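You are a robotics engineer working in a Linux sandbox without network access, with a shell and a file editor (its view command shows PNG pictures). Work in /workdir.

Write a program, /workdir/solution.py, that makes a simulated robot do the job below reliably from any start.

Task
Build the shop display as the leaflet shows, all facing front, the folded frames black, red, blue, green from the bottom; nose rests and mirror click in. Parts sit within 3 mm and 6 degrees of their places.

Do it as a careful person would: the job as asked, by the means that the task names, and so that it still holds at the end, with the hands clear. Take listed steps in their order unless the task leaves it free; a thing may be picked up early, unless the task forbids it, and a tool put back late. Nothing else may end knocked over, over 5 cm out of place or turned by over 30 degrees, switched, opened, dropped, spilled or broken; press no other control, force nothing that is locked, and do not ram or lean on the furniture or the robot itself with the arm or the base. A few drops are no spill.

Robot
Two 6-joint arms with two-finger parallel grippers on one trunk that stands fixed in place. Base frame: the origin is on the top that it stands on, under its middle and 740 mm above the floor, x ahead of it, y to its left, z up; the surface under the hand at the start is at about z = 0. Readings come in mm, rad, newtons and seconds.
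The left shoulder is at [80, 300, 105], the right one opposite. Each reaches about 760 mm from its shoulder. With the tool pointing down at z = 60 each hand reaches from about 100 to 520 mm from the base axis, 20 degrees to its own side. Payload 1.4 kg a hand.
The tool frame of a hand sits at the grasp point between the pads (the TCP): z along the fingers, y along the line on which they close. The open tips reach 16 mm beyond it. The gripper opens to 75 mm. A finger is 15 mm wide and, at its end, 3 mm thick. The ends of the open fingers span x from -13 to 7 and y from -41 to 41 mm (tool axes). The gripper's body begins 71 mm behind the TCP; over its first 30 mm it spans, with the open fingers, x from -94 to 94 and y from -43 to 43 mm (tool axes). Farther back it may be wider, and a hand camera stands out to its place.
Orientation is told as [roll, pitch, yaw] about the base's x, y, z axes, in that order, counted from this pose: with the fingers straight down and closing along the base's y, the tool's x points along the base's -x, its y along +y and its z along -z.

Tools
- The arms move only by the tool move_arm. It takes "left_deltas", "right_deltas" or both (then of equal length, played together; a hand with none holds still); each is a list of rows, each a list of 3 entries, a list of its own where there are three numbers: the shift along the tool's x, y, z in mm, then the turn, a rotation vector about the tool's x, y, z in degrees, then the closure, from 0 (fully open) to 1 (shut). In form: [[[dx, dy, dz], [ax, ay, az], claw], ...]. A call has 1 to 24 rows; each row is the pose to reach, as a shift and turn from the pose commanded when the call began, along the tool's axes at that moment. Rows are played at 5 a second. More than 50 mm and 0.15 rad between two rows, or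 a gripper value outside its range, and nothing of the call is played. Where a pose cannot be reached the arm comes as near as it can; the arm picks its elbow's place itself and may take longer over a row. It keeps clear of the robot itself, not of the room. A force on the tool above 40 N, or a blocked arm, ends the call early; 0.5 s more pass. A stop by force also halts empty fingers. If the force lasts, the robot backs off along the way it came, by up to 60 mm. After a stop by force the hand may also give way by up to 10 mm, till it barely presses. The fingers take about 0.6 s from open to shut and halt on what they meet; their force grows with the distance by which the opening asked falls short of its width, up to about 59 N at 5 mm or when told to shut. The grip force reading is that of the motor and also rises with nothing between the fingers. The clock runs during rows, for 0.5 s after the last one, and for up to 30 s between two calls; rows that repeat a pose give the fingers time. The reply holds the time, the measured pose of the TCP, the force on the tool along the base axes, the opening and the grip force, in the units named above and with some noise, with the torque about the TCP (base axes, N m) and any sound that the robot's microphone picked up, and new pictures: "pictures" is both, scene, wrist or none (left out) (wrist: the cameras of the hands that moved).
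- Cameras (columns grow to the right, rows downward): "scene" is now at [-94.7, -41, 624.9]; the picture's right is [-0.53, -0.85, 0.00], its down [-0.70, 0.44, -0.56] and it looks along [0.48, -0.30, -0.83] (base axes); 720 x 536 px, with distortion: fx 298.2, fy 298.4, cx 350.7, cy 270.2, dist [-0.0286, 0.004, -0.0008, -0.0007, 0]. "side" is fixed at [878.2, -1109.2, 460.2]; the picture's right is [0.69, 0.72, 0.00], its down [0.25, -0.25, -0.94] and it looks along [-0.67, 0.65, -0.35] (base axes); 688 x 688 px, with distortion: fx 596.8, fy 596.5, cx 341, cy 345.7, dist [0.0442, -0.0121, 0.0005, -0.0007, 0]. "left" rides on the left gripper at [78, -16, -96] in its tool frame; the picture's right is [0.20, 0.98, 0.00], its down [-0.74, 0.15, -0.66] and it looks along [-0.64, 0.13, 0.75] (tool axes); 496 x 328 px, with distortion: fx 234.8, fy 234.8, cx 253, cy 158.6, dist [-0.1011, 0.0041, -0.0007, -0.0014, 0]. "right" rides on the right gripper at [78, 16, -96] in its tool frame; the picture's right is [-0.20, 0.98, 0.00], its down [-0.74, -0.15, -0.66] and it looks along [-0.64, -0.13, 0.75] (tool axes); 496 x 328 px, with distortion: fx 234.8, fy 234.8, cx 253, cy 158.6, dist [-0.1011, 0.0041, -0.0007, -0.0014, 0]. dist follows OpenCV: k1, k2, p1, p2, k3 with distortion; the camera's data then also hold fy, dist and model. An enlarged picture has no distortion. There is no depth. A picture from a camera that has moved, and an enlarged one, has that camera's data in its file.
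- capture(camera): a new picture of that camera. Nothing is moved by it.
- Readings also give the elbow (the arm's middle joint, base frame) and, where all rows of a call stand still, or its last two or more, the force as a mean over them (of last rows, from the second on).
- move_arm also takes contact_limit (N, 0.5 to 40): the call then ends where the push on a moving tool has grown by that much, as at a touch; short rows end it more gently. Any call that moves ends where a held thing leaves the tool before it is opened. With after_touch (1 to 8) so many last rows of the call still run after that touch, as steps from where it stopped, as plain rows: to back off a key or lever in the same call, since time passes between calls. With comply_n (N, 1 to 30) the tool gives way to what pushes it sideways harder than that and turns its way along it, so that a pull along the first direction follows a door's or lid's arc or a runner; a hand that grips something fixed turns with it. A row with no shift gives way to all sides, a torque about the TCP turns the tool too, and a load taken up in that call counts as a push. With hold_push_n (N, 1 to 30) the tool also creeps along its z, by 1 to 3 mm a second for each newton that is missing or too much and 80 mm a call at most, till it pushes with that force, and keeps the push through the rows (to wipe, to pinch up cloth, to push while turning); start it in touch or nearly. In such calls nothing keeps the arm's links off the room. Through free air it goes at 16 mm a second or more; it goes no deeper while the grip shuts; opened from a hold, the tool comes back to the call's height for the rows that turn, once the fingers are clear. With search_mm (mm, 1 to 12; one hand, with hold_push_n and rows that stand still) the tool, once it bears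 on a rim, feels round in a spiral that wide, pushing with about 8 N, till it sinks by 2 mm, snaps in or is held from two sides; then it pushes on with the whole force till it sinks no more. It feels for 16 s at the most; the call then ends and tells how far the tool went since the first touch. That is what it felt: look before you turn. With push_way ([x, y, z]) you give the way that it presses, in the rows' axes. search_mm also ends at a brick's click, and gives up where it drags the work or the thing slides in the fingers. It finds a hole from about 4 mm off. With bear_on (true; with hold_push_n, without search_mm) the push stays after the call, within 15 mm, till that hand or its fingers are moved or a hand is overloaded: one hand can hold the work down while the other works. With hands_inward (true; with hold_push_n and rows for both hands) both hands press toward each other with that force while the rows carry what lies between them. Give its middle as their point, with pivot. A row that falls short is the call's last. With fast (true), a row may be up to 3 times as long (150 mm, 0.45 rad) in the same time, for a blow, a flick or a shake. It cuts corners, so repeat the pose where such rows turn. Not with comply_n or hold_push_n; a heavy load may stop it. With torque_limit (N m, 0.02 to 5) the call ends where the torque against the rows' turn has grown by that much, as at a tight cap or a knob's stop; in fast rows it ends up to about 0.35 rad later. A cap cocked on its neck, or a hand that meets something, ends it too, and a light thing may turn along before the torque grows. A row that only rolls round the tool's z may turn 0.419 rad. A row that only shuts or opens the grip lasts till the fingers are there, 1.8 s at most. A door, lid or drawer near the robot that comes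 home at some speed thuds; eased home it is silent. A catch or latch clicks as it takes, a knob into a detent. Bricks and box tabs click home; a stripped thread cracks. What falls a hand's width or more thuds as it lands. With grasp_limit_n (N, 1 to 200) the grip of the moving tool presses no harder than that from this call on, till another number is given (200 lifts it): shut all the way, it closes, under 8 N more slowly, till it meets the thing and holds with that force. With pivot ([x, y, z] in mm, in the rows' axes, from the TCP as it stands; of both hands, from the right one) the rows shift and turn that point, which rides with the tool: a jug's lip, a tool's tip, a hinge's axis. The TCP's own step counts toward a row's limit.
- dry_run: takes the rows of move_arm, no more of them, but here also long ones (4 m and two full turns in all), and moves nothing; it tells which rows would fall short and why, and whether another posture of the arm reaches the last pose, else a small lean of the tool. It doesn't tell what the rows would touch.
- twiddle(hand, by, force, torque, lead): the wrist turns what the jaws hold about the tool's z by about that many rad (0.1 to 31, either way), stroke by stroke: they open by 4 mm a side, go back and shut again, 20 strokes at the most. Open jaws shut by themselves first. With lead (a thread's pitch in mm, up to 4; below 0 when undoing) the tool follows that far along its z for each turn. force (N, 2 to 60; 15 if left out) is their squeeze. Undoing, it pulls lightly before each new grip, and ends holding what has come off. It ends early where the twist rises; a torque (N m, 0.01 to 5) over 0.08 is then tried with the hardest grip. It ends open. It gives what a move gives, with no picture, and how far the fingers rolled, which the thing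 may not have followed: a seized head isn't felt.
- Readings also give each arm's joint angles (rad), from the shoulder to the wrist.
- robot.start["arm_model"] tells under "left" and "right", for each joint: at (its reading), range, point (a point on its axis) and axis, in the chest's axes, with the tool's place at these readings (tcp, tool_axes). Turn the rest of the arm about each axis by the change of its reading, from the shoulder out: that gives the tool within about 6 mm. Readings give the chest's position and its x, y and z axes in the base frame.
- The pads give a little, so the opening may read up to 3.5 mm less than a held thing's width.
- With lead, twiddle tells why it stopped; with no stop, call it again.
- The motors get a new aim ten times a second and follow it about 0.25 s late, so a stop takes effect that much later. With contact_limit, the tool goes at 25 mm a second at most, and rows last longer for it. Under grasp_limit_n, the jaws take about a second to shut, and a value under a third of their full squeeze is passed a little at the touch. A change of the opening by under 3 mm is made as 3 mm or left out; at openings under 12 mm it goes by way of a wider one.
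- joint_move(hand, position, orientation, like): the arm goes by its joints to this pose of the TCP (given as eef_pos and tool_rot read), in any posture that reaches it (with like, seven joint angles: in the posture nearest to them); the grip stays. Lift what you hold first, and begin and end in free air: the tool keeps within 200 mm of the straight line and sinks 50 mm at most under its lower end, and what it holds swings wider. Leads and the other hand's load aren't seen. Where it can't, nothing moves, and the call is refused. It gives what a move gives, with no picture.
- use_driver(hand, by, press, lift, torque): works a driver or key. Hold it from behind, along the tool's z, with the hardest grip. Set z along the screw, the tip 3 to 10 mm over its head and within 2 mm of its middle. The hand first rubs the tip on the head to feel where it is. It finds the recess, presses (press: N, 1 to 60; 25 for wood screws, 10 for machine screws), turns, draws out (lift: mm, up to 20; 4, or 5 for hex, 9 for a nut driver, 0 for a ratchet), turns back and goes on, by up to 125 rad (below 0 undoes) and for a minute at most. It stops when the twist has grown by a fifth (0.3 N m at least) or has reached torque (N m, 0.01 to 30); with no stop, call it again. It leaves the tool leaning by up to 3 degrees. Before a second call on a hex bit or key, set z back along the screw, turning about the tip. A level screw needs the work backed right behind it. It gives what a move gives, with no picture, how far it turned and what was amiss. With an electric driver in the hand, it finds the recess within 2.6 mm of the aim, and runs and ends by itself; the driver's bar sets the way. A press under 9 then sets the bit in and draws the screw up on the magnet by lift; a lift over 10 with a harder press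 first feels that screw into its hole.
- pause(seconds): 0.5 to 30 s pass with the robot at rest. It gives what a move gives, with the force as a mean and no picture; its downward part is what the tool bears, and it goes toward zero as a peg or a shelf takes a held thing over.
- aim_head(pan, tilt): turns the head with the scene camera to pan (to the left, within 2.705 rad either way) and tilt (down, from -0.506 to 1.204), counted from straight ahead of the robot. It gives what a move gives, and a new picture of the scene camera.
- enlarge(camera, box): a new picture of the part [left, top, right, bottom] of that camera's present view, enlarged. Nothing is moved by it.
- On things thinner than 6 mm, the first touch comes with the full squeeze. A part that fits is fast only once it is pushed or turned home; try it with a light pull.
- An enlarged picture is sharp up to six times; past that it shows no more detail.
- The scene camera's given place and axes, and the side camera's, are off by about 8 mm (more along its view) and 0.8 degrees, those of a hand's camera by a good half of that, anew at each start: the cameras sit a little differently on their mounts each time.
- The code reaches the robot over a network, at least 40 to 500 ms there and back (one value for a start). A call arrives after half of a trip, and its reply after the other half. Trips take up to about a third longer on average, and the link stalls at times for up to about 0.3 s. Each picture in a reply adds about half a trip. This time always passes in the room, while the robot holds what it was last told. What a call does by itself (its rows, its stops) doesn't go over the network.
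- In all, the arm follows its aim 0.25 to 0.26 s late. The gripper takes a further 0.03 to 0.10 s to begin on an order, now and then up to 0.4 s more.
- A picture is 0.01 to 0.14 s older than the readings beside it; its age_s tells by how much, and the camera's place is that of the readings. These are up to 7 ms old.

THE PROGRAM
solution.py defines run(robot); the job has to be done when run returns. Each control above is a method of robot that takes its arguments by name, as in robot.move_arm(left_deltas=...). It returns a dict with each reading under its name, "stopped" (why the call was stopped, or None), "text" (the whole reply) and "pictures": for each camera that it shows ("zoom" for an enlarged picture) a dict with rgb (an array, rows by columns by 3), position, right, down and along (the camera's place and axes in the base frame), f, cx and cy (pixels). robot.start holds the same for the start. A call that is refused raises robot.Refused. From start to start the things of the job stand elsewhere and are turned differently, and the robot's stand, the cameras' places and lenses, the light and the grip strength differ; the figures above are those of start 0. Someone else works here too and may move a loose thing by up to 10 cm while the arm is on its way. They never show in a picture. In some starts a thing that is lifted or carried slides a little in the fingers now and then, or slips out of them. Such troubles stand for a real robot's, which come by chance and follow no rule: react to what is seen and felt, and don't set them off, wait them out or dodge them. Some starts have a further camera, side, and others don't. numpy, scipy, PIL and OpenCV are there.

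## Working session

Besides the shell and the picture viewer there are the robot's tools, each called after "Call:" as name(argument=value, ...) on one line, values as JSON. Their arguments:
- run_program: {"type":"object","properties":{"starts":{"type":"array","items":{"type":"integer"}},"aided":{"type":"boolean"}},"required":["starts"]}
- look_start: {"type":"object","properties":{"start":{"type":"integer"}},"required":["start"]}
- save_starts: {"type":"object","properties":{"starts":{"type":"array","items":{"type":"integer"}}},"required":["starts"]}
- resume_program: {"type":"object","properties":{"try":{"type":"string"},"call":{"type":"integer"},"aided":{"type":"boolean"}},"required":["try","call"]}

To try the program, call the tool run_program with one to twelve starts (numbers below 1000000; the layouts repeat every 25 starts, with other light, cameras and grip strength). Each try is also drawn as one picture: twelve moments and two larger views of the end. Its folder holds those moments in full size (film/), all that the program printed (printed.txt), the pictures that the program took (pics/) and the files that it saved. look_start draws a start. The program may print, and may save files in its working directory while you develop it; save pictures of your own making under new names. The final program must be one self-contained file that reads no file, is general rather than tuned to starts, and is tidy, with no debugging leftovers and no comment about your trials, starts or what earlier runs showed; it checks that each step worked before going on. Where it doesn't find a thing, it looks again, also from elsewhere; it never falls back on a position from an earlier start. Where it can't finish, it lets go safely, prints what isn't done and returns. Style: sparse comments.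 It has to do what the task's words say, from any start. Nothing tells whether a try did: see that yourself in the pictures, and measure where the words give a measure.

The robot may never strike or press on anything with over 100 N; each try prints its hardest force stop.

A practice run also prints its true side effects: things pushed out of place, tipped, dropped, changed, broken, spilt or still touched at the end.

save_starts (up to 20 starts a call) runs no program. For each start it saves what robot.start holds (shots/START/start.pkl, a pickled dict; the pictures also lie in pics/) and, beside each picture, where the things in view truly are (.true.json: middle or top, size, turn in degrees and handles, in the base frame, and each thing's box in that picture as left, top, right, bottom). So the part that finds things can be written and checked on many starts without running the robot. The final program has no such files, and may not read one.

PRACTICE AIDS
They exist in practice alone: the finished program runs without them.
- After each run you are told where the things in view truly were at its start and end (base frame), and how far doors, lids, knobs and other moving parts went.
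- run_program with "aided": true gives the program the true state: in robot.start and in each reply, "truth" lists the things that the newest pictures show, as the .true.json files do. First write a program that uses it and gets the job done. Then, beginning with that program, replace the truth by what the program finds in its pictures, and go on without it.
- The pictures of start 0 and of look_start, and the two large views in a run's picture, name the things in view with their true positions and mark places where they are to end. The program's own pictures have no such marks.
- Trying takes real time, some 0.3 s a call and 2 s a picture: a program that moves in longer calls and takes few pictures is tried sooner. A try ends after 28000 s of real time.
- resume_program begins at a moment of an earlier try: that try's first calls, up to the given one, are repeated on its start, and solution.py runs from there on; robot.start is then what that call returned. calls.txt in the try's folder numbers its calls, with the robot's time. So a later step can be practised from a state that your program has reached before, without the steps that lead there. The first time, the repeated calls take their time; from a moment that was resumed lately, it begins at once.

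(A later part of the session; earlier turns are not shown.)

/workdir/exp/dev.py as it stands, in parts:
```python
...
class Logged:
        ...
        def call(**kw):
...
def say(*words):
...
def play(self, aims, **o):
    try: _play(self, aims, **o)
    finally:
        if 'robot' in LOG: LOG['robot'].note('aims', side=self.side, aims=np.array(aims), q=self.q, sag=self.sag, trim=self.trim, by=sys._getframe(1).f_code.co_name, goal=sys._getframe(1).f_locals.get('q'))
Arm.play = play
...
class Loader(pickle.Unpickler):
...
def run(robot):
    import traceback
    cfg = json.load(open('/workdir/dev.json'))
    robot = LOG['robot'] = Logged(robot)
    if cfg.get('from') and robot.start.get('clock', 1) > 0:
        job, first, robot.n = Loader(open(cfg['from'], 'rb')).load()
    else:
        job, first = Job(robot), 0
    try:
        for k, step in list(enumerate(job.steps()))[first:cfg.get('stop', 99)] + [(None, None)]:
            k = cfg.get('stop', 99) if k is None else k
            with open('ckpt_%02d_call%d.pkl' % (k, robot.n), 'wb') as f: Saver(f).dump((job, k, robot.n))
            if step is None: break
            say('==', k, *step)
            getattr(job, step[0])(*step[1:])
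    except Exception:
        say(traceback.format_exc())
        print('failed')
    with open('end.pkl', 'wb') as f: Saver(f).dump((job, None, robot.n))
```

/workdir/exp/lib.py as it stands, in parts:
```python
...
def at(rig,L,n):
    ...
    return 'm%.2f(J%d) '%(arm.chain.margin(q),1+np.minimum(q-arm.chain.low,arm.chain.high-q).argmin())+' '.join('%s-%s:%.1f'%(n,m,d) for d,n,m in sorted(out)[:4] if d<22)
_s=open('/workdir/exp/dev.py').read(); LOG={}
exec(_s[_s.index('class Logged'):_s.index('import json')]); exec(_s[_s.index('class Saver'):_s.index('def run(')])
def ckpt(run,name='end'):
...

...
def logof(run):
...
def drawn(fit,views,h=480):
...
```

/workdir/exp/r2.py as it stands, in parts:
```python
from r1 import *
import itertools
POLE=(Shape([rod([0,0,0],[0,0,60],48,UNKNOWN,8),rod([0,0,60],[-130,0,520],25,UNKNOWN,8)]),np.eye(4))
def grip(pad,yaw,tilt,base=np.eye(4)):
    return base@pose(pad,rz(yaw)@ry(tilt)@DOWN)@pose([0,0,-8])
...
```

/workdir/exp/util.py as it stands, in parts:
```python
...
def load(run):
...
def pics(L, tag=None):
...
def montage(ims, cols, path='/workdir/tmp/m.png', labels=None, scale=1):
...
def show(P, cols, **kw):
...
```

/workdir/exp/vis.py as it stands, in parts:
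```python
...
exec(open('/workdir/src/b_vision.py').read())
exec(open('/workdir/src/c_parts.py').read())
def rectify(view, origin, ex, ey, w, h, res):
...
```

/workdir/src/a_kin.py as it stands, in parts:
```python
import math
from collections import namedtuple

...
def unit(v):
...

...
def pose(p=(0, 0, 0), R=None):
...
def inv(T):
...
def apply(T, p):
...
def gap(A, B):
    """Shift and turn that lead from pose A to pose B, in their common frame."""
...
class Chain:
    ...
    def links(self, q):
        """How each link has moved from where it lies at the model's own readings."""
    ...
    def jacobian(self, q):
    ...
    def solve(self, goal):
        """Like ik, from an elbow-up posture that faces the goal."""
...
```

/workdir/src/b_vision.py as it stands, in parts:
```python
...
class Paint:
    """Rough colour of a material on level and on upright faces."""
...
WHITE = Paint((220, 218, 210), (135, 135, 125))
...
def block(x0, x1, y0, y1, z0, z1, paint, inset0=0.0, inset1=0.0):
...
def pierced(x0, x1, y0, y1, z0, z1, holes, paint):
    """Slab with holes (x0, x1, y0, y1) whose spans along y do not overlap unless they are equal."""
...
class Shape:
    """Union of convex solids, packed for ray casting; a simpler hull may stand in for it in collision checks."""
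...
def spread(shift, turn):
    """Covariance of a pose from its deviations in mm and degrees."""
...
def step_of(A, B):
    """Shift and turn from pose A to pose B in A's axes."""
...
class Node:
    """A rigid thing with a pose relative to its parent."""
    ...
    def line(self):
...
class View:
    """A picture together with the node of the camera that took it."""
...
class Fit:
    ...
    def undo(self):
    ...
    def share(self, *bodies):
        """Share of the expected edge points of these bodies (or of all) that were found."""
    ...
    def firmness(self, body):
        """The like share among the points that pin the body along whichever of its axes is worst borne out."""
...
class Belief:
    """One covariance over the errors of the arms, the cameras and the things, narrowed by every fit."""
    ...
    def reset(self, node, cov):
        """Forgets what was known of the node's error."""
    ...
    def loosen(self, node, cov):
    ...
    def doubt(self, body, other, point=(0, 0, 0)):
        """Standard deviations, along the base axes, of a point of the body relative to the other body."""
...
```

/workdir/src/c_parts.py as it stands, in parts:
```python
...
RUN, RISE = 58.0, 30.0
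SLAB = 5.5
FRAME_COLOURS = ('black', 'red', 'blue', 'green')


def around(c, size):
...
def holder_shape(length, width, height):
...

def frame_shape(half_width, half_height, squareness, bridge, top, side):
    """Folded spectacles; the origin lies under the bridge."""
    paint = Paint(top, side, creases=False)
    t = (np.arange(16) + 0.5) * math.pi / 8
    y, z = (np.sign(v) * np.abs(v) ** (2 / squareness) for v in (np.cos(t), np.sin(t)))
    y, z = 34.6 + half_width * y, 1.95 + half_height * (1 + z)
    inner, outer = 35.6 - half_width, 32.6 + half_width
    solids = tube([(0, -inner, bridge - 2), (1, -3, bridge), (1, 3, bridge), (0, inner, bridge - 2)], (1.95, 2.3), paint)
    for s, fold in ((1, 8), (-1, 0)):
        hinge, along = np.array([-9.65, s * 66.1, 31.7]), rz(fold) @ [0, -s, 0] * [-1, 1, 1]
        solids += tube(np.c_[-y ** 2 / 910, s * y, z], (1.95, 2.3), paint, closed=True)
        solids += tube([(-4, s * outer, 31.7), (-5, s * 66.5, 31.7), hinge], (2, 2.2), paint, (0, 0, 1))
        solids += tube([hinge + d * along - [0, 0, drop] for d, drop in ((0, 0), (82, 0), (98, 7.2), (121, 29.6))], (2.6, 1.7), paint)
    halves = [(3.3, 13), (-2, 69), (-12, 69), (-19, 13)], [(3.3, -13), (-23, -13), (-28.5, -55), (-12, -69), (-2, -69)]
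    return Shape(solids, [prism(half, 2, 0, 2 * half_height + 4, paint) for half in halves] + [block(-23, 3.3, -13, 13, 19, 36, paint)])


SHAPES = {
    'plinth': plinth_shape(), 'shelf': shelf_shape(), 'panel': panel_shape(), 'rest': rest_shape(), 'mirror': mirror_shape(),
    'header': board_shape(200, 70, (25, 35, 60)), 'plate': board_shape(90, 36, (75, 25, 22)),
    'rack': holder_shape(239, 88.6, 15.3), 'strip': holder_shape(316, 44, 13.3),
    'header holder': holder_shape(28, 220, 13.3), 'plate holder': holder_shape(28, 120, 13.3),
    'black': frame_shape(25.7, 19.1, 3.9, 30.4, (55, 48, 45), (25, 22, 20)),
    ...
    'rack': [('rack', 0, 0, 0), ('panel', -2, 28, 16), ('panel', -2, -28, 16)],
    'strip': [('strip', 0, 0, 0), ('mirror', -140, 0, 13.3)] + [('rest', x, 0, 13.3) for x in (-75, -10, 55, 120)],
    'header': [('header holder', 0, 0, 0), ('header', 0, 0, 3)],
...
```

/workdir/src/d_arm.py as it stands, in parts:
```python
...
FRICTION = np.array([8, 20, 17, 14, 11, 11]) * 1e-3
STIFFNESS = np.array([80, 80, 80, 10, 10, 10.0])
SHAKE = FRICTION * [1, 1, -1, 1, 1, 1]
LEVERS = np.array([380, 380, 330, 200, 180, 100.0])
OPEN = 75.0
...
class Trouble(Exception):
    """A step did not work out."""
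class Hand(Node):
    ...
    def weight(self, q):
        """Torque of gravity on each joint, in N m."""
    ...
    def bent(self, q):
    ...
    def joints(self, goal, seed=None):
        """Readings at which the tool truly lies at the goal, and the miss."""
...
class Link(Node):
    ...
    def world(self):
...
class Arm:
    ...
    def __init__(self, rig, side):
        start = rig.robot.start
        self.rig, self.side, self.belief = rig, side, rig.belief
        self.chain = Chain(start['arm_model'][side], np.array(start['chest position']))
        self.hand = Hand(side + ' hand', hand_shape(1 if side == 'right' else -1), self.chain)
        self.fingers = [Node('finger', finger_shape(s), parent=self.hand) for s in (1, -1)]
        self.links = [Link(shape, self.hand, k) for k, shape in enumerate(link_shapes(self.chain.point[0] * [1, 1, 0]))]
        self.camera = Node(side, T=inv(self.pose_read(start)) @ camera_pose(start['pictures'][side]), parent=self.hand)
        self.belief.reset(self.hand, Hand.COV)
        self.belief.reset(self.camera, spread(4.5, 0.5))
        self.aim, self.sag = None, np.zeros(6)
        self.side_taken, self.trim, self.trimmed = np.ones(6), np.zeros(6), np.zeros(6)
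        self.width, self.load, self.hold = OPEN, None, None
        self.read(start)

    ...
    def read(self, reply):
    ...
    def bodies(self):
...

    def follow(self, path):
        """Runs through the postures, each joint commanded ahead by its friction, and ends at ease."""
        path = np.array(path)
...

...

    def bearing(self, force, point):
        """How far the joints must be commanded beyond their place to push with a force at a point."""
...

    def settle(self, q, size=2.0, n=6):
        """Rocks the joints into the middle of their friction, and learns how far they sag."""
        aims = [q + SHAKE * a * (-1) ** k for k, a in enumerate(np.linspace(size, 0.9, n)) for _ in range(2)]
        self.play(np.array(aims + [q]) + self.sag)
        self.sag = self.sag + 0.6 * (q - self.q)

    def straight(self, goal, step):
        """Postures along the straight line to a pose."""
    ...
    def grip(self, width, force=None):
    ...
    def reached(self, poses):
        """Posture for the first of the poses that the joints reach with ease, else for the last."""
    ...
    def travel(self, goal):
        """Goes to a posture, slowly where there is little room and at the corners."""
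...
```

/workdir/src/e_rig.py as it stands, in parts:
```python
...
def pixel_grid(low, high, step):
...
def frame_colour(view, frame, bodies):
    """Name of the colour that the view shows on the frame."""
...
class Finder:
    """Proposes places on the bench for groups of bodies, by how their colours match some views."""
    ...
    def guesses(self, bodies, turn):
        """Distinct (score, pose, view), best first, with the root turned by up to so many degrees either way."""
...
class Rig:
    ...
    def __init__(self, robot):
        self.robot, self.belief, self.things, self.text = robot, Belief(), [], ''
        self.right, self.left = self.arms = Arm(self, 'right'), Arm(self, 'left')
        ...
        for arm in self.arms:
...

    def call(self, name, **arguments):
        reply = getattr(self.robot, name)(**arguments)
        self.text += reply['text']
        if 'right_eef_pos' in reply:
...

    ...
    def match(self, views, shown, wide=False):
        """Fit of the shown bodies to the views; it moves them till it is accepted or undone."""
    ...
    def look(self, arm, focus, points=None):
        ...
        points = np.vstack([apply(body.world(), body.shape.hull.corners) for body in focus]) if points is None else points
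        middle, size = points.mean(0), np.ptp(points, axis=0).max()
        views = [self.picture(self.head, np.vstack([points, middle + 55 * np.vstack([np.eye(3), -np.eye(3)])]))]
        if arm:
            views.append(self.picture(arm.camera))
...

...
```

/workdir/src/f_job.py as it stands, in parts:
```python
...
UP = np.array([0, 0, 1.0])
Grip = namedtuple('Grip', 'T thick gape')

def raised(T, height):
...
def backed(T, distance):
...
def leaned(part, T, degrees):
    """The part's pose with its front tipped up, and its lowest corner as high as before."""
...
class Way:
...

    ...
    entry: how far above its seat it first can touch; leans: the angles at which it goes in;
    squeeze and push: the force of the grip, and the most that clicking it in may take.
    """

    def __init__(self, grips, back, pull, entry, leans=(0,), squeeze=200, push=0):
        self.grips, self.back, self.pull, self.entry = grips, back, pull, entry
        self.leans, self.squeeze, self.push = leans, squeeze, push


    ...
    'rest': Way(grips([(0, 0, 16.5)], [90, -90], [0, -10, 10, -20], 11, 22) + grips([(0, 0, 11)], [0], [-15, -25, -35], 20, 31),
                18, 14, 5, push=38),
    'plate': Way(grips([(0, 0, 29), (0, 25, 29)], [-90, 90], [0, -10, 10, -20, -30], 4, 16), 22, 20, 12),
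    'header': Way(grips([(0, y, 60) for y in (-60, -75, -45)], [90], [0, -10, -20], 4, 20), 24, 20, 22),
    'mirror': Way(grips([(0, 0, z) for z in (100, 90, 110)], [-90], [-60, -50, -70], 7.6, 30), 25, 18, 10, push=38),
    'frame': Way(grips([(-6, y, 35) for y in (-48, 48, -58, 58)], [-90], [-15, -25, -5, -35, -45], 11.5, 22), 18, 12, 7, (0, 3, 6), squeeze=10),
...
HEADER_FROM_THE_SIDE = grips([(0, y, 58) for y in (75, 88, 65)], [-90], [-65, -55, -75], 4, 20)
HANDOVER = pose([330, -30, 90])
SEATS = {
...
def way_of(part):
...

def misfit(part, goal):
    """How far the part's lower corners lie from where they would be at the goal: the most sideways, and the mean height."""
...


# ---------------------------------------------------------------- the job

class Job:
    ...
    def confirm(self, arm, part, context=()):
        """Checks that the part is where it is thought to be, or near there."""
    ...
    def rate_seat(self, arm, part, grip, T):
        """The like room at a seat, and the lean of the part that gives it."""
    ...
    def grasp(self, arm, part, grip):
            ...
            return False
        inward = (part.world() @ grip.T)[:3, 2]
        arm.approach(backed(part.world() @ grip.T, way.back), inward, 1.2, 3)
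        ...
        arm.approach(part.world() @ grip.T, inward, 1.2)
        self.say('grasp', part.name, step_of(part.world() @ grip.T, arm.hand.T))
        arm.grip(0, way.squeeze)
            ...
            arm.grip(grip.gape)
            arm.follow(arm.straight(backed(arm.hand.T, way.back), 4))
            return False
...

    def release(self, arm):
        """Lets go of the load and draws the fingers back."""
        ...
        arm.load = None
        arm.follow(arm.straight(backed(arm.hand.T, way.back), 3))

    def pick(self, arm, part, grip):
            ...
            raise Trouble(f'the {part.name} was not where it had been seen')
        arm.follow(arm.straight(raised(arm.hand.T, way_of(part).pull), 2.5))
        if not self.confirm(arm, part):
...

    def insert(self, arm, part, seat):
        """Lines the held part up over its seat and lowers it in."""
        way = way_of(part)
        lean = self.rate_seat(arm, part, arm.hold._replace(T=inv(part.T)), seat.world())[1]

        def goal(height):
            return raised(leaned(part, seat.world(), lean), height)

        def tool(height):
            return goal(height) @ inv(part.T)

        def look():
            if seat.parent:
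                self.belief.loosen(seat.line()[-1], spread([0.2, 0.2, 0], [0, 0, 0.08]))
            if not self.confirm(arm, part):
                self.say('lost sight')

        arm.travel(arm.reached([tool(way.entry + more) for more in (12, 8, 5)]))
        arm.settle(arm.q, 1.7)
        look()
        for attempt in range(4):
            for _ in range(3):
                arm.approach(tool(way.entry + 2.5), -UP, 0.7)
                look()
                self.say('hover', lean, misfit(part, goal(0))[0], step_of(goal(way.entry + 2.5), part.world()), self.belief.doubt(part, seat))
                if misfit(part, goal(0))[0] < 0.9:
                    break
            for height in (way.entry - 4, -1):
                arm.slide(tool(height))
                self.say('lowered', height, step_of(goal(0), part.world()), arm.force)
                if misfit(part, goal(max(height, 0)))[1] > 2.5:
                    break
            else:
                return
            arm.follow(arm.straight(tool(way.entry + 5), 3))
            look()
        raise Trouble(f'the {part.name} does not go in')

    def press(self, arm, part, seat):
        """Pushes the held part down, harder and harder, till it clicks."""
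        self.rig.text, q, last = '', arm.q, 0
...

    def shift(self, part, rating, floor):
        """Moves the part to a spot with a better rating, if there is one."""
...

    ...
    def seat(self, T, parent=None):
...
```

```bash
cd /workdir && python - <<'E'
s=open('src/d_arm.py').read()
a=s.index("    def follow(self, path):"); b=s.index("    def bearing(self")
s=s[:a]+'''    def friction(self, q):
        """How far each joint's command must run ahead of it; the shoulder's grows with its load."""
        return FRICTION + np.eye(6)[1] * 1.25e-3 * (abs(self.hand.weight(q)[1]) - 9)

    def lead(self, sign):
        """The like, as last felt here, for joints that turn with these signs."""
        return sign * np.where(sign > 0, *self.drag)

    def follow(self, path):
        """Runs through the postures, each joint commanded ahead by its friction, and ends at ease."""
        lead = np.tanh(np.diff(path, axis=0, prepend=[self.q]) / 4e-4) * [self.friction(q) for q in path]
        self.play(np.vstack([path + lead, path[-1] + lead[-1], path[-1]]) + self.sag)
        self.drag = np.tile(self.friction(self.q), (2, 1))

    def slide(self, goal, step=3):
        """Goes along a line to the goal; joints that hardly have to turn stay where friction holds them."""
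        path = self.straight(goal, step)
        sign = np.sign(path[-1] - self.q) * (np.abs(path[-1] - self.q) > 3e-3)
        self.play(np.where(sign, path + [path[-1]] * 2, self.q) + self.lead(sign) + self.sag)

    def trim(self, goal, way, points, tolerance, dipping=False):
        """Draws a few joints back and brings them up again, till the tool's points lie as they would at the goal.

        Before a dip, it matters little where the shoulder stands.
        """
        for attempt in range(9):
            J = self.chain.jacobian(self.hand.bent(self.q))[1]
            moves = np.array([np.c_[np.eye(3), np.cross(np.eye(3), p).T] for p in points @ goal[:3, :3].T])
            middle = moves.mean(0)
            weights = np.vstack([middle, *((moves - middle) * [[1], [1], [0.4]] / len(moves) ** 0.5), 14 * np.eye(3, 6, 3)])
            if dipping:
                along = unit(weights @ J[:, 1])
                weights -= 0.87 * np.outer(along, along @ weights)
            miss, A = weights @ gap(self.hand.T, goal), weights @ J
            if np.linalg.norm(miss) < tolerance * (1 + 0.08 * attempt):
                break
            plans = []
            for chosen in itertools.product((0, 1), repeat=6):
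                if 0 < sum(chosen) < 4:
                    B = A * chosen
                    step = np.linalg.solve(B.T @ B + 100 * np.eye(6), B.T @ miss)
                    plans.append((np.sum((miss - B @ step) ** 2) + np.sum((1e-3 * B) ** 2), step, np.array(chosen)))
            _, step, chosen = min(plans, key=lambda plan: plan[0])
            heading = way @ middle @ J / np.linalg.norm(middle @ J, axis=0)
            sign, q = np.sign(np.where(np.abs(heading) > 0.3, heading, step)) * chosen, self.q + step
            back, ahead = q - sign * 5e-3 + 1.3 * self.lead(-sign), q + self.lead(sign)
            self.play(np.array([back] * 3 + [ahead - sign * 4e-3] + [ahead] * 4) + self.sag)
            self.drag += 0.4 * np.clip(sign * (q - self.q), -0.01, 0.01) * [sign > 0, sign < 0]

    def dip(self, angle):
        """Lowers or lifts the arm by its shoulder alone, which strays least; it pushes a few newtons at the most."""
        sign = np.eye(6)[1] * np.sign(angle)
        goal, extra = self.q + sign * abs(angle), 0
        for _ in range(3):
            ramp = np.linspace(0, 1, 4)[[0, 1, 2, 3, 3, 3], None]
            self.play(self.q + sign * ((goal - self.q) @ sign * ramp + extra) + self.lead(sign) + self.sag)
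            if (goal - self.q) @ sign < 3e-3:
                break
            extra += 5e-3

'''+s[b:]
s=s.replace("        self.side_taken, self.trim, self.trimmed = np.ones(6), np.zeros(6), np.zeros(6)\n","        self.drag = np.tile(FRICTION, (2, 1))\n")
s=s.replace("""        aims = [q + SHAKE * a * (-1) ** k for""","""        aims = [q + self.friction(q) * [1, 1, -1, 1, 1, 1] * a * (-1) ** k for""")
s=s.replace("SHAKE = FRICTION * [1, 1, -1, 1, 1, 1]\n","")
s=s.replace("self.play(np.array(aims + [q]) + self.sag)","self.play(np.array(aims + [q] * 2) + self.sag)")
s=s.replace("heading = way @ middle","inward = way @ middle").replace("np.abs(heading) > 0.3, heading, step","np.abs(inward) > 0.3, inward, step")
open('src/d_arm.py','w').write(s)

s=open('src/a_kin.py').read()
s=s.replace("import math\n","import itertools\nimport math\n")
open('src/a_kin.py','w').write(s)

s=open('src/c_parts.py').read()
s=s.replace('''def frame_shape(''','''def strip_shape():
    holes = [around(x, 6.6) + around(0, 8.6) for x in REST_HOLES] + [around(-140, 8.6) + around(0, 8.6)]
    floor = block(-158, 158, -22, 22, 0, 3, Paint((70, 70, 66), WHITE.side))
    return Shape(pierced(-158, 158, -22, 22, 3, 13.3, holes, WHITE) + [floor], [block(-158, 158, -22, 22, 0, 13.3, WHITE)])


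def frame_shape(''')
s=s.replace("'strip': holder_shape(316, 44, 13.3)","'strip': strip_shape()")
s=s.replace("for x in (-75, -10, 55, 120)]","for x in REST_HOLES]").replace("SLAB = 5.5\n","SLAB = 5.5\nREST_HOLES = (-75, -10, 55, 120)\n")
open('src/c_parts.py','w').write(s)

s=open('src/e_rig.py').read()
s=s.replace("self.robot, self.belief, self.things, self.text = robot, Belief(), [], ''","self.robot, self.belief, self.things, self.heard = robot, Belief(), [], ''")
s=s.replace("self.text += reply['text']","self.heard += str(reply.get('heard', ''))")
s=s.replace("""        middle, size = points.mean(0), np.ptp(points, axis=0).max()
""","""        middle, size = points.mean(0), np.ptp(points, axis=0).max()
        self.call('pause', seconds=0.5)
""")
open('src/e_rig.py','w').write(s)

s=open('src/f_job.py').read()
old=s[s.index("        inward = (part.world() @ grip.T)[:3, 2]"):s.index("        self.say('grasp'")]
s=s.replace(old,'''        for back, tolerance in ((way.back, 2), (0, 1)):
            if not back and not self.confirm(arm, part):
                return False
            goal = backed(part.world() @ grip.T, back)
            arm.slide(backed(goal, 1.5))
            arm.trim(goal, goal[:3, 2], PADS, tolerance)
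''')
s=s.replace("Grip = namedtuple","PADS = np.array([[0, 0, 8.0]])\nGrip = namedtuple")
s=s.replace("arm.follow(arm.straight(backed(arm.hand.T, way.back), 4))","arm.slide(backed(arm.hand.T, way.back))")
s=s.replace("arm.follow(arm.straight(backed(arm.hand.T, way.back), 3))","arm.slide(backed(arm.hand.T, way.back))")
s=s.replace("arm.follow(arm.straight(raised(arm.hand.T, way_of(part).pull), 2.5))","arm.slide(raised(arm.hand.T, way_of(part).pull), 2.5)")
old=s[s.index("    def insert(self"):s.index("    def shift(self")]
s=s.replace(old,'''    def insert(self, arm, part, seat):
        """Lines the held part up over its seat and lowers it in; where it lands on the rim, the next try goes beside that."""
        way = way_of(part)
        lean = self.rate_seat(arm, part, arm.hold._replace(T=inv(part.T)), seat.world())[1]
        odds = np.exp(-(OFFSETS ** 2).sum(-1) / 2)

        def goal(height):
            return raised(leaned(part, seat.world(), lean), height)

        def look():
            before = inv(seat.world()) @ part.world()
            if seat.parent:
                self.belief.loosen(seat.line()[-1], spread([0.2, 0.2, 0], [0, 0, 0.08]))
            if not self.confirm(arm, part):
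                self.say('lost sight')
            return misfit(part, seat.world() @ before)[0]

        def hover(offset):
            """The tool's pose from which a dip brings the part to its seat, and the angle of a dip by one millimetre."""
            q = arm.hand.joints(pose(np.r_[offset, 0]) @ goal(way.entry - 1) @ inv(part.T), arm.q)[0]
            heights = [apply(arm.hand.links(q - np.eye(6)[1] * angle)[1] @ part.T, feet(part))[:, 2] for angle in (0, 0.01)]
            angle = 0.01 / (heights[1] - heights[0]).mean()
            return arm.hand.links(q - np.eye(6)[1] * angle * 4.5)[1], angle

        arm.travel(arm.reached([goal(way.entry + more) @ inv(part.T) for more in (12, 8, 5)]))
        arm.settle(arm.q, 1.7)
        look()
        arm.slide(raised(hover(np.zeros(2))[0], 1))
        for attempt in range(9):
            offset = OFFSETS[np.unravel_index(cv2.blur(odds, (5, 5)).argmax(), odds.shape)]
            for tolerance in (1, 0.7, 0.7):
                arm.trim(hover(offset)[0], -UP, apply(part.T, feet(part)), tolerance, dipping=True)
                if look() < 0.7:
                    break
            T, angle = hover(offset)
            arm.trim(T, -UP, apply(part.T, feet(part)), way.play, dipping=True)
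            self.say('hover', lean, offset, step_of(T, arm.hand.T), self.belief.doubt(part, seat))
            arm.dip(angle * (misfit(part, goal(way.entry - 3))[1]))
            landed = (apply(part.world(), feet(part)) - apply(goal(0), feet(part))).mean(0)
            self.say('dipped', landed - UP * way.entry, arm.force)
            if landed[2] < way.entry - 1.2:
                arm.slide(goal(-1) @ inv(part.T), 1.5)
                self.say('lowered', step_of(goal(0), part.world()), arm.force)
                if misfit(part, goal(0))[1] < 2.8:
                    return
            odds[np.abs(OFFSETS - landed[:2]).max(-1) < 0.65] *= 0.3
            if misfit(part, goal(way.entry))[1] < -3:
                arm.slide(raised(arm.hand.T, -misfit(part, goal(way.entry))[1]))
            arm.dip(-angle * 4)
        raise Trouble(f'the {part.name} does not go in')

    def press(self, arm, part, seat):
        """Pushes the held part down, harder and harder, till it snaps in."""
        q, last, lean = arm.q, 0, arm.bearing(-UP, part.world()[:3, 3])
        for level in range(9, 50, 4):
            if 'snap' in self.rig.heard or arm.force[2] > 34:
                break
            arm.play([q + arm.sag + lean * f for f in (*np.linspace(last, level, 3)[1:], level, level)])
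            last = level
            self.say('press', level, step_of(seat.world(), part.world()), arm.force, self.rig.heard)
        arm.play([q + arm.sag + lean * f for f in np.linspace(last, 0, 5)[1:]])
        return 'snap' in self.rig.heard

    def place(self, arm, part, seat, final=True):
        self.rig.heard = ''
        self.insert(arm, part, seat)
        for _ in range(3 if final and way_of(part).snaps else 0):
            if self.press(arm, part, seat):
                break
            arm.grip(arm.hold.thick + 4)
            arm.grip(0, way_of(part).squeeze)
        self.release(arm)
        part.parent, part.T = seat.parent, seat.T.copy()
        self.belief.reset(part, spread(1.2, 1.2))
        fit = self.rig.look(arm, [part])
        self.say('seated', part.name, step_of(seat.T, part.T), fit.firmness(part), self.rig.heard)
        if final:
            self.seats[part] = seat
            self.belief.reset(part, spread(0.3, 0.3))

''')
old=s[s.index("def misfit("):s.index("# ---------------------------------------------------------------- the job")]
s=s.replace(old,'''def feet(part):
    corners = part.shape.hull.corners
    return corners[corners[:, 2] < part.shape.low[2] + 2.1]


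def misfit(part, goal):
    """How far the part's feet lie from where they would be at the goal: the most sideways, and the mean height."""
    d = apply(part.world(), feet(part)) - apply(goal, feet(part))
    return np.linalg.norm(d[:, :2], axis=1).max(), d[:, 2].mean()


''')
s=s.replace("""    squeeze and push: the force of the grip, and the most that clicking it in may take.""","""    play: how closely it is lined up; squeeze: the force of the grip; snaps: whether it is to click in.""")
s=s.replace("leans=(0,), squeeze=200, push=0):","leans=(0,), play=0.55, squeeze=200, snaps=False):")
s=s.replace("self.leans, self.squeeze, self.push = leans, squeeze, push","self.leans, self.play, self.squeeze, self.snaps = leans, play, squeeze, snaps")
s=s.replace("18, 14, 5, push=38)","18, 14, 5, play=0.35, snaps=True)").replace("25, 18, 10, push=38)","25, 18, 10, play=0.45, snaps=True)")
s=s.replace("HANDOVER = ","OFFSETS = pixel_grid((-3, -3), (3.1, 3.1), 0.25)\nHANDOVER = ")
open('src/f_job.py','w').write(s)

s=open('exp/dev.py').read()
s=s.replace("trim=self.trim,","drag=self.drag.copy(),")
s=s.replace("""        job, first, robot.n = Loader(open(cfg['from'], 'rb')).load()
""","""        job, first, robot.n = Loader(open(cfg['from'], 'rb')).load()
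        if cfg.get('patch'): exec(cfg['patch'])
""")
open('exp/dev.py','w').write(s)
import json
json.dump({"stop": 13, "from": "/workdir/runs/010_start0/ckpt_07_call233.pkl","patch":"job.rig.heard=''\nfor a in job.rig.arms: a.drag=np.tile(FRICTION,(2,1)); del a.trim"},open('dev.json','w'))
E
./build.sh exp/dev.py
```

```text
(no output)
```

Call:
resume_program(try="010_start0", call=233, aided=true)

```text
start 0: the program ran to its end; ended at 919 s after 259 calls; force stops 0; side effects: none; picture: runs/014_start0/film.png
truly, at the start (base frame, mm): display plinth middle [316.0, -324.0, 10.0], turned 90.0 degrees; stepped side panel middle [283.0, -558.0, 91.0], turned 90.0 degrees; stepped side panel middle [283.0, -502.0, 91.0], turned 90.0 degrees; display shelf middle [400.0, -73.0, 6.0], turned 90.0 degrees; new square frame middle [275.0, -717.0, 21.0], turned 95.0 degrees; display shelf middle [336.0, -60.0, 6.0], turned 90.0 degrees; new oval frame middle [434.0, -629.0, 20.0], turned 92.0 degrees; display shelf middle [274.0, -72.0, 6.0], turned 89.0 degrees; new round frame middle [227.0, -694.0, 23.0], turned 79.0 degrees; display shelf middle [193.0, -58.0, 6.0], turned 88.0 degrees; new square frame middle [362.0, -717.0, 21.0], turned 94.0 degrees; header board middle [115.0, -65.0, 38.0], turned 90.0 degrees; name plate middle [115.0, -685.0, 21.0], turned 90.0 degrees; nose rest middle [205.0, 95.0, 20.0], turned 90.0 degrees; nose rest middle [270.0, 95.0, 20.0], turned 90.0 degrees; nose rest middle [335.0, 95.0, 20.0], turned 90.0 degrees
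truly, at the end (base frame, mm): display plinth middle [316.0, -324.0, 10.0], turned 90.0 degrees; stepped side panel middle [304.0, -422.0, 95.0], turned 90.0 degrees; stepped side panel middle [305.0, -256.0, 95.0], turned 90.0 degrees; display shelf middle [410.0, -340.0, 42.0], turned 90.0 degrees; new square frame middle [275.0, -717.0, 21.0], turned 95.0 degrees; display shelf middle [352.0, -339.0, 72.0], turned 90.0 degrees; new oval frame middle [434.0, -629.0, 20.0], turned 92.0 degrees; display shelf middle [294.0, -339.0, 102.0], turned 90.0 degrees; new round frame middle [227.0, -694.0, 23.0], turned 79.0 degrees; display shelf middle [236.0, -339.0, 132.0], turned 90.0 degrees; new square frame middle [362.0, -717.0, 21.0], turned 94.0 degrees; header board middle [115.0, -65.0, 38.0], turned 90.0 degrees; name plate middle [115.0, -685.0, 21.0], turned 90.0 degrees; nose rest middle [306.0, -340.0, 108.0], turned 89.0 degrees; nose rest middle [364.0, -339.0, 78.0], turned 89.0 degrees; nose rest middle [248.0, -339.0, 138.0], turned 89.0 degrees
failed
```

```bash
cd /workdir && grep -v "  look" runs/014_start0/say.txt | cut -c1-200
```

```text
233 == 7 rest 0
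233 plan rest 7.00 [410.22  88.93  13.35]
253 grasp rest [-0.9 -0.1 -0.9 | 0.3 0.2 0.0]
254 closed 9.70
259 held [-0.2 0.2 -1.1 | 0.1 0.6 0.1]
277 hover 0 [0. 0.] [0.4 0.0 0.7 | -0.5 0.2 -0.8] [0.26 0.36 0.3 ]
278 dipped [-0.9   0.16 -3.39] [-2.3  0.1 -0.9]
279 lowered [0.2 0.0 1.1 | -0.2 0.1 0.2] [ 2.7 -0.5  2.9]
280 press 9 [-0.4 0.4 -0.1 | -0.2 0.3 0.2] [-0.3  1.   5.8] 
281 press 13 [-0.5 -0.7 -0.5 | -0.2 0.3 0.1] [ 0.3  0.8 11.2] 
282 press 17 [-0.9 -0.6 -1.3 | -0.1 0.5 0.1] [ 0.2 -0.5 15.1] 
283 press 21 [-0.9 -0.4 -1.8 | -0.2 0.5 0.1] [ 1.1  0.4 19.2] 
284 press 25 [-1.6 -0.2 -3.2 | -0.1 0.7 0.1] [ 0.6  0.  21. ] snap
292 seated rest [0.1 -0.0 0.1 | -0.0 0.1 0.0] 0.70 snap
292 == 8 rest 1
292 plan rest 7.00 [280.18  91.89  13.45]
310 grasp rest [-0.6 -0.6 -0.8 | -0.2 -0.2 -0.5]
311 closed 9.90
316 held [-0.2 -0.6 -0.7 | -0.5 0.5 0.1]
333 hover 0 [0. 0.] [-0.2 0.1 -0.4 | 0.1 -0.2 -0.1] [0.35 0.39 0.37]
334 dipped [-0.19  0.06 -3.71] [-1.9  0.2 -0.7]
335 lowered [0.6 0.2 1.4 | 0.0 -0.2 0.1] [2.9 0.7 2.8]
336 press 9 [0.2 1.0 0.3 | 0.2 -0.0 0.2] [1.2 1.7 7.7] 
337 press 13 [-0.1 1.2 -0.1 | 0.1 0.1 0.3] [ 0.6 -0.2  9.8] 
338 press 17 [-0.1 1.4 -0.5 | 0.2 0.1 0.3] [-1.3  0.2 14.1] 
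339 press 21 [-0.4 0.8 -1.0 | 0.3 0.2 0.1] [ 0.1  0.5 17.2] 
340 press 25 [-1.0 0.7 -2.3 | 0.2 0.5 0.2] [ 0.3  0.6 21.3] snap
348 seated rest [0.3 -0.1 -0.2 | 0.0 0.1 -0.0] 0.80 snap
348 == 9 rest 2
348 plan rest 7.00 [215.34  93.33  13.43]
365 grasp rest [-0.2 0.2 0.3 | -0.2 0.2 -0.4]
366 closed 10.10
371 held [0.0 -0.1 0.3 | 0.4 0.0 -0.1]
383 hover 0 [0. 0.] [-0.2 -0.4 0.4 | -0.6 0.3 0.3] [0.28 0.31 0.34]
384 dipped [-0.06  0.03 -3.21] [-1.2  0.2 -0.5]
385 lowered [0.4 -0.4 1.1 | -0.1 0.1 -0.2] [3.  1.7 1.9]
386 press 9 [0.2 1.2 0.1 | 0.2 0.2 -0.1] [-0.8 -0.9  5.7] 
387 press 13 [0.0 1.0 -0.1 | 0.2 0.3 -0.2] [ 0.  -0.4  9.2] 
388 press 17 [-0.2 1.2 -0.7 | 0.3 0.4 -0.2] [ 0.   0.6 13.4] 
389 press 21 [-0.5 1.5 -1.8 | 0.4 0.7 -0.2] [ 0.3 -1.1 17.9] snap
397 seated rest [0.1 -0.0 0.1 | 0.1 -0.0 0.0] 0.58 snap
397 == 10 rest 3
397 plan rest 6.19 [345.41  90.59  13.59]
413 grasp rest [-0.8 0.7 0.1 | -0.2 -0.4 0.7]
414 closed 18.90
419 held [-0.7 0.0 -0.3 | -0.1 1.1 0.4]
430 hover 0 [0. 0.] [-0.7 0.0 -1.0 | -0.2 0.4 -0.2] [0.32 0.25 0.26]
431 dipped [ 0.29 -0.23 -3.93] [-2.   0.1 -1.2]
432 lowered [0.3 0.1 1.2 | -0.0 -0.4 -0.0] [ 1.8 -1.3  3.5]
433 press 9 [-0.5 0.5 0.1 | 0.0 0.1 0.0] [-1.3 -1.2  7.1] 
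434 press 13 [-1.0 -0.1 -1.0 | 0.2 0.5 -0.2] [ 0.5  0.2 10.9] 
435 press 17 [-2.6 0.6 -3.2 | 0.4 1.1 -0.1] [ 1.2  0.3 12.9] snap
443 seated rest [0.1 -0.1 0.1 | 0.1 0.1 -0.0] 0.86 snap
443 == 11 frames
492 Traceback (most recent call last):
  File "solution.py", line 1880, in run
    getattr(job, step[0])(*step[1:])
    ~~~~~~~~~~~~~~~~~~~~~^^^^^^^^^^^
  File "solution.py", line 1729, in frames
    self.explore(FRAME_COLOURS)
    ~~~~~~~~~~~~^^^^^^^^^^^^^^^
  File "solution.py", line 1467, in explore
    raise Trouble('could not find: ' + ', '.join(kinds))
<run_path>.Trouble: could not find: green
```

```bash
cd /workdir/exp && python - <<'E'
from lib import *
L=logof('014')[1]
P=pics([e for e in L if 443<e['n']<=492])
print([(p['n'],p['cam']) for p in P])
job=ckpt('014')
for t in job.things: print(t.name,t.world()[:3,3],round(heading(t.world()),1))
sel=[p for p in P if p['cam']!='scene'][:5]+[p for p in P if p['cam']=='scene'][0:12:3]
show(sel,3,scale=0.9)
E
```

```text
[(444, 'scene'), (445, 'scene'), (446, 'scene'), (448, 'scene'), (449, 'scene'), (450, 'scene'), (451, 'right'), (453, 'scene'), (454, 'scene'), (455, 'scene'), (456, 'right'), (458, 'scene'), (459, 'scene'), (460, 'scene'), (461, 'right'), (464, 'scene'), (465, 'scene'), (466, 'scene'), (467, 'right'), (468, 'scene'), (469, 'scene'), (470, 'scene'), (473, 'scene'), (474, 'scene'), (475, 'scene'), (476, 'right'), (478, 'scene'), (479, 'scene'), (480, 'scene'), (481, 'right'), (483, 'scene'), (484, 'scene'), (485, 'scene'), (486, 'right'), (489, 'scene'), (490, 'scene'), (491, 'scene'), (492, 'right')]
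strip [290.38  91.56   0.11] -1.2
mirror [150.28  94.72  13.56] -0.8
rest [ 307.18 -343.45  101.91] -1.6
rest [ 365.05 -344.65   71.65] -1.7
rest [ 248.85 -341.73  131.87] -1.5
rest [ 422.82 -346.67   41.78] -1.8
plinth [ 318.   -328.66   19.52] -1.7
rack [ 282.06 -533.59    0.32] -1.1
panel [ 307.96 -260.2    19.39] -1.7
panel [ 303.47 -426.37   19.25] -1.8
shelf [ 410.76 -346.2    36.12] -1.8
shelf [ 236.79 -341.35  126.25] -1.4
shelf [ 295.12 -343.06   96.21] -1.6
shelf [ 352.94 -344.22   66.21] -1.7
header holder [121.95 -64.91   0.03] -1.2
header [122.08 -64.93   2.93] -1.3
plate holder [ 108.9  -686.19   -0.02] -1.3
plate [ 108.87 -686.07    2.91] -1.3
red [ 434.21 -637.08   -0.  ] 0.6
black [ 272.82 -721.64    0.  ] 4.0
blue [ 225.06 -698.53   -0.  ] -12.1
```

View /workdir/tmp/m.png

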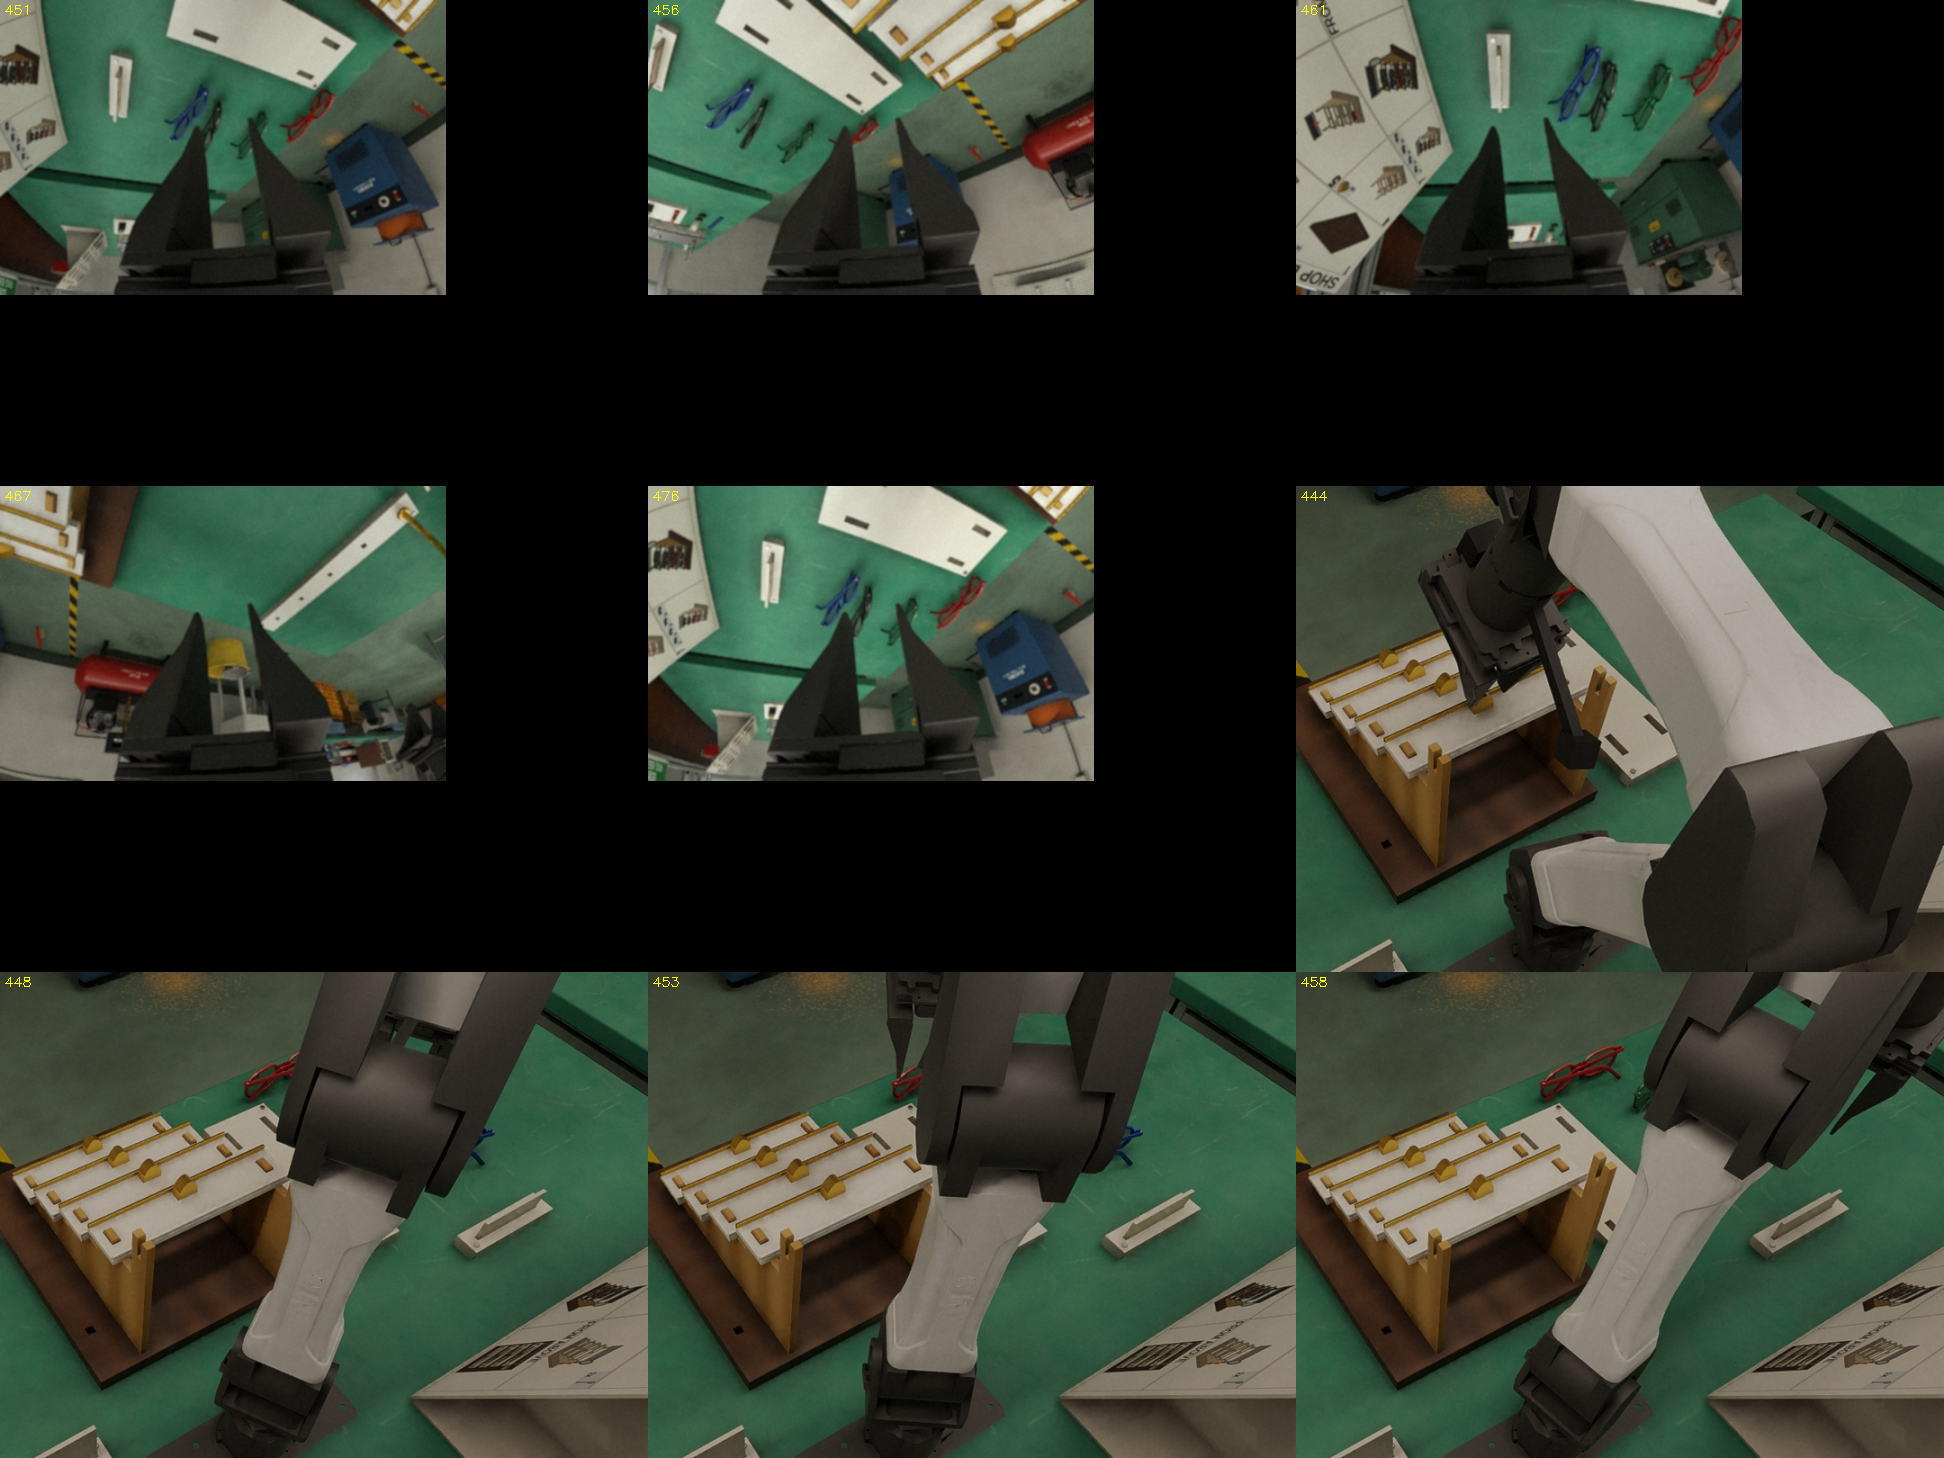

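```bash
cd /workdir/exp && cat > /tmp/t.py <<'E'
import sys; sys.path.insert(0,'/workdir/exp')
from lib import *
import time
L=logof('014')[1]
job=ckpt('014'); rig=job.rig
P={p['n']:p for p in pics([e for e in L if 443<e['n']<=492])}
at(rig,L,466)
views=[View(P[n],rig.head) for n in (464,465,466)]+[View(P[467],rig.right.camera)]
root=Node('green',SHAPES['green']); bodies=[root]
known=rig.bodies()
t=time.time()
G=Finder(views,known).guesses(bodies,35)[:6]
print(time.time()-t)
ims=[]
for score,T,view in G:
    root.T=T; rig.belief.reset(root, spread([5, 5, 0.2], [0.15, 0.15, 4]))
    fit=rig.match([view],bodies,wide=True)
    print(round(score,2),T[:3,3],round(heading(T)),views.index(view),'->',root.T[:3,3],round(fit.share(),2),frame_colour(view,root,fit.bodies))
    if len(ims)<2: ims.append(drawn(fit,[view],1000))
    fit.undo()
montage(ims[:1],1)
E
python /tmp/t.py
```

```text
1.6188061237335205
0.18 [ 290.5 -785.     0. ] 33 0 -> [ 288.04 -786.39    0.  ] 0.11 green
0.18 [ 277. -758.    0.] 11 0 -> [ 275.96 -758.88    0.  ] 0.21 green
0.18 [ 277.  -780.5    0. ] 5 0 -> [ 277.2 -780.1   -0. ] 0.09 green
0.17 [ 272.5 -735.5    0. ] 11 0 -> [ 273.19 -735.85    0.  ] 0.31 green
0.14 [ 470.5 -371.     0. ] 11 1 -> [ 467.63 -372.27   -0.  ] 0.14 black
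0.13 [ 466. -407.    0.] 5 0 -> [ 462.88 -407.55   -0.01] 0.1 black
```

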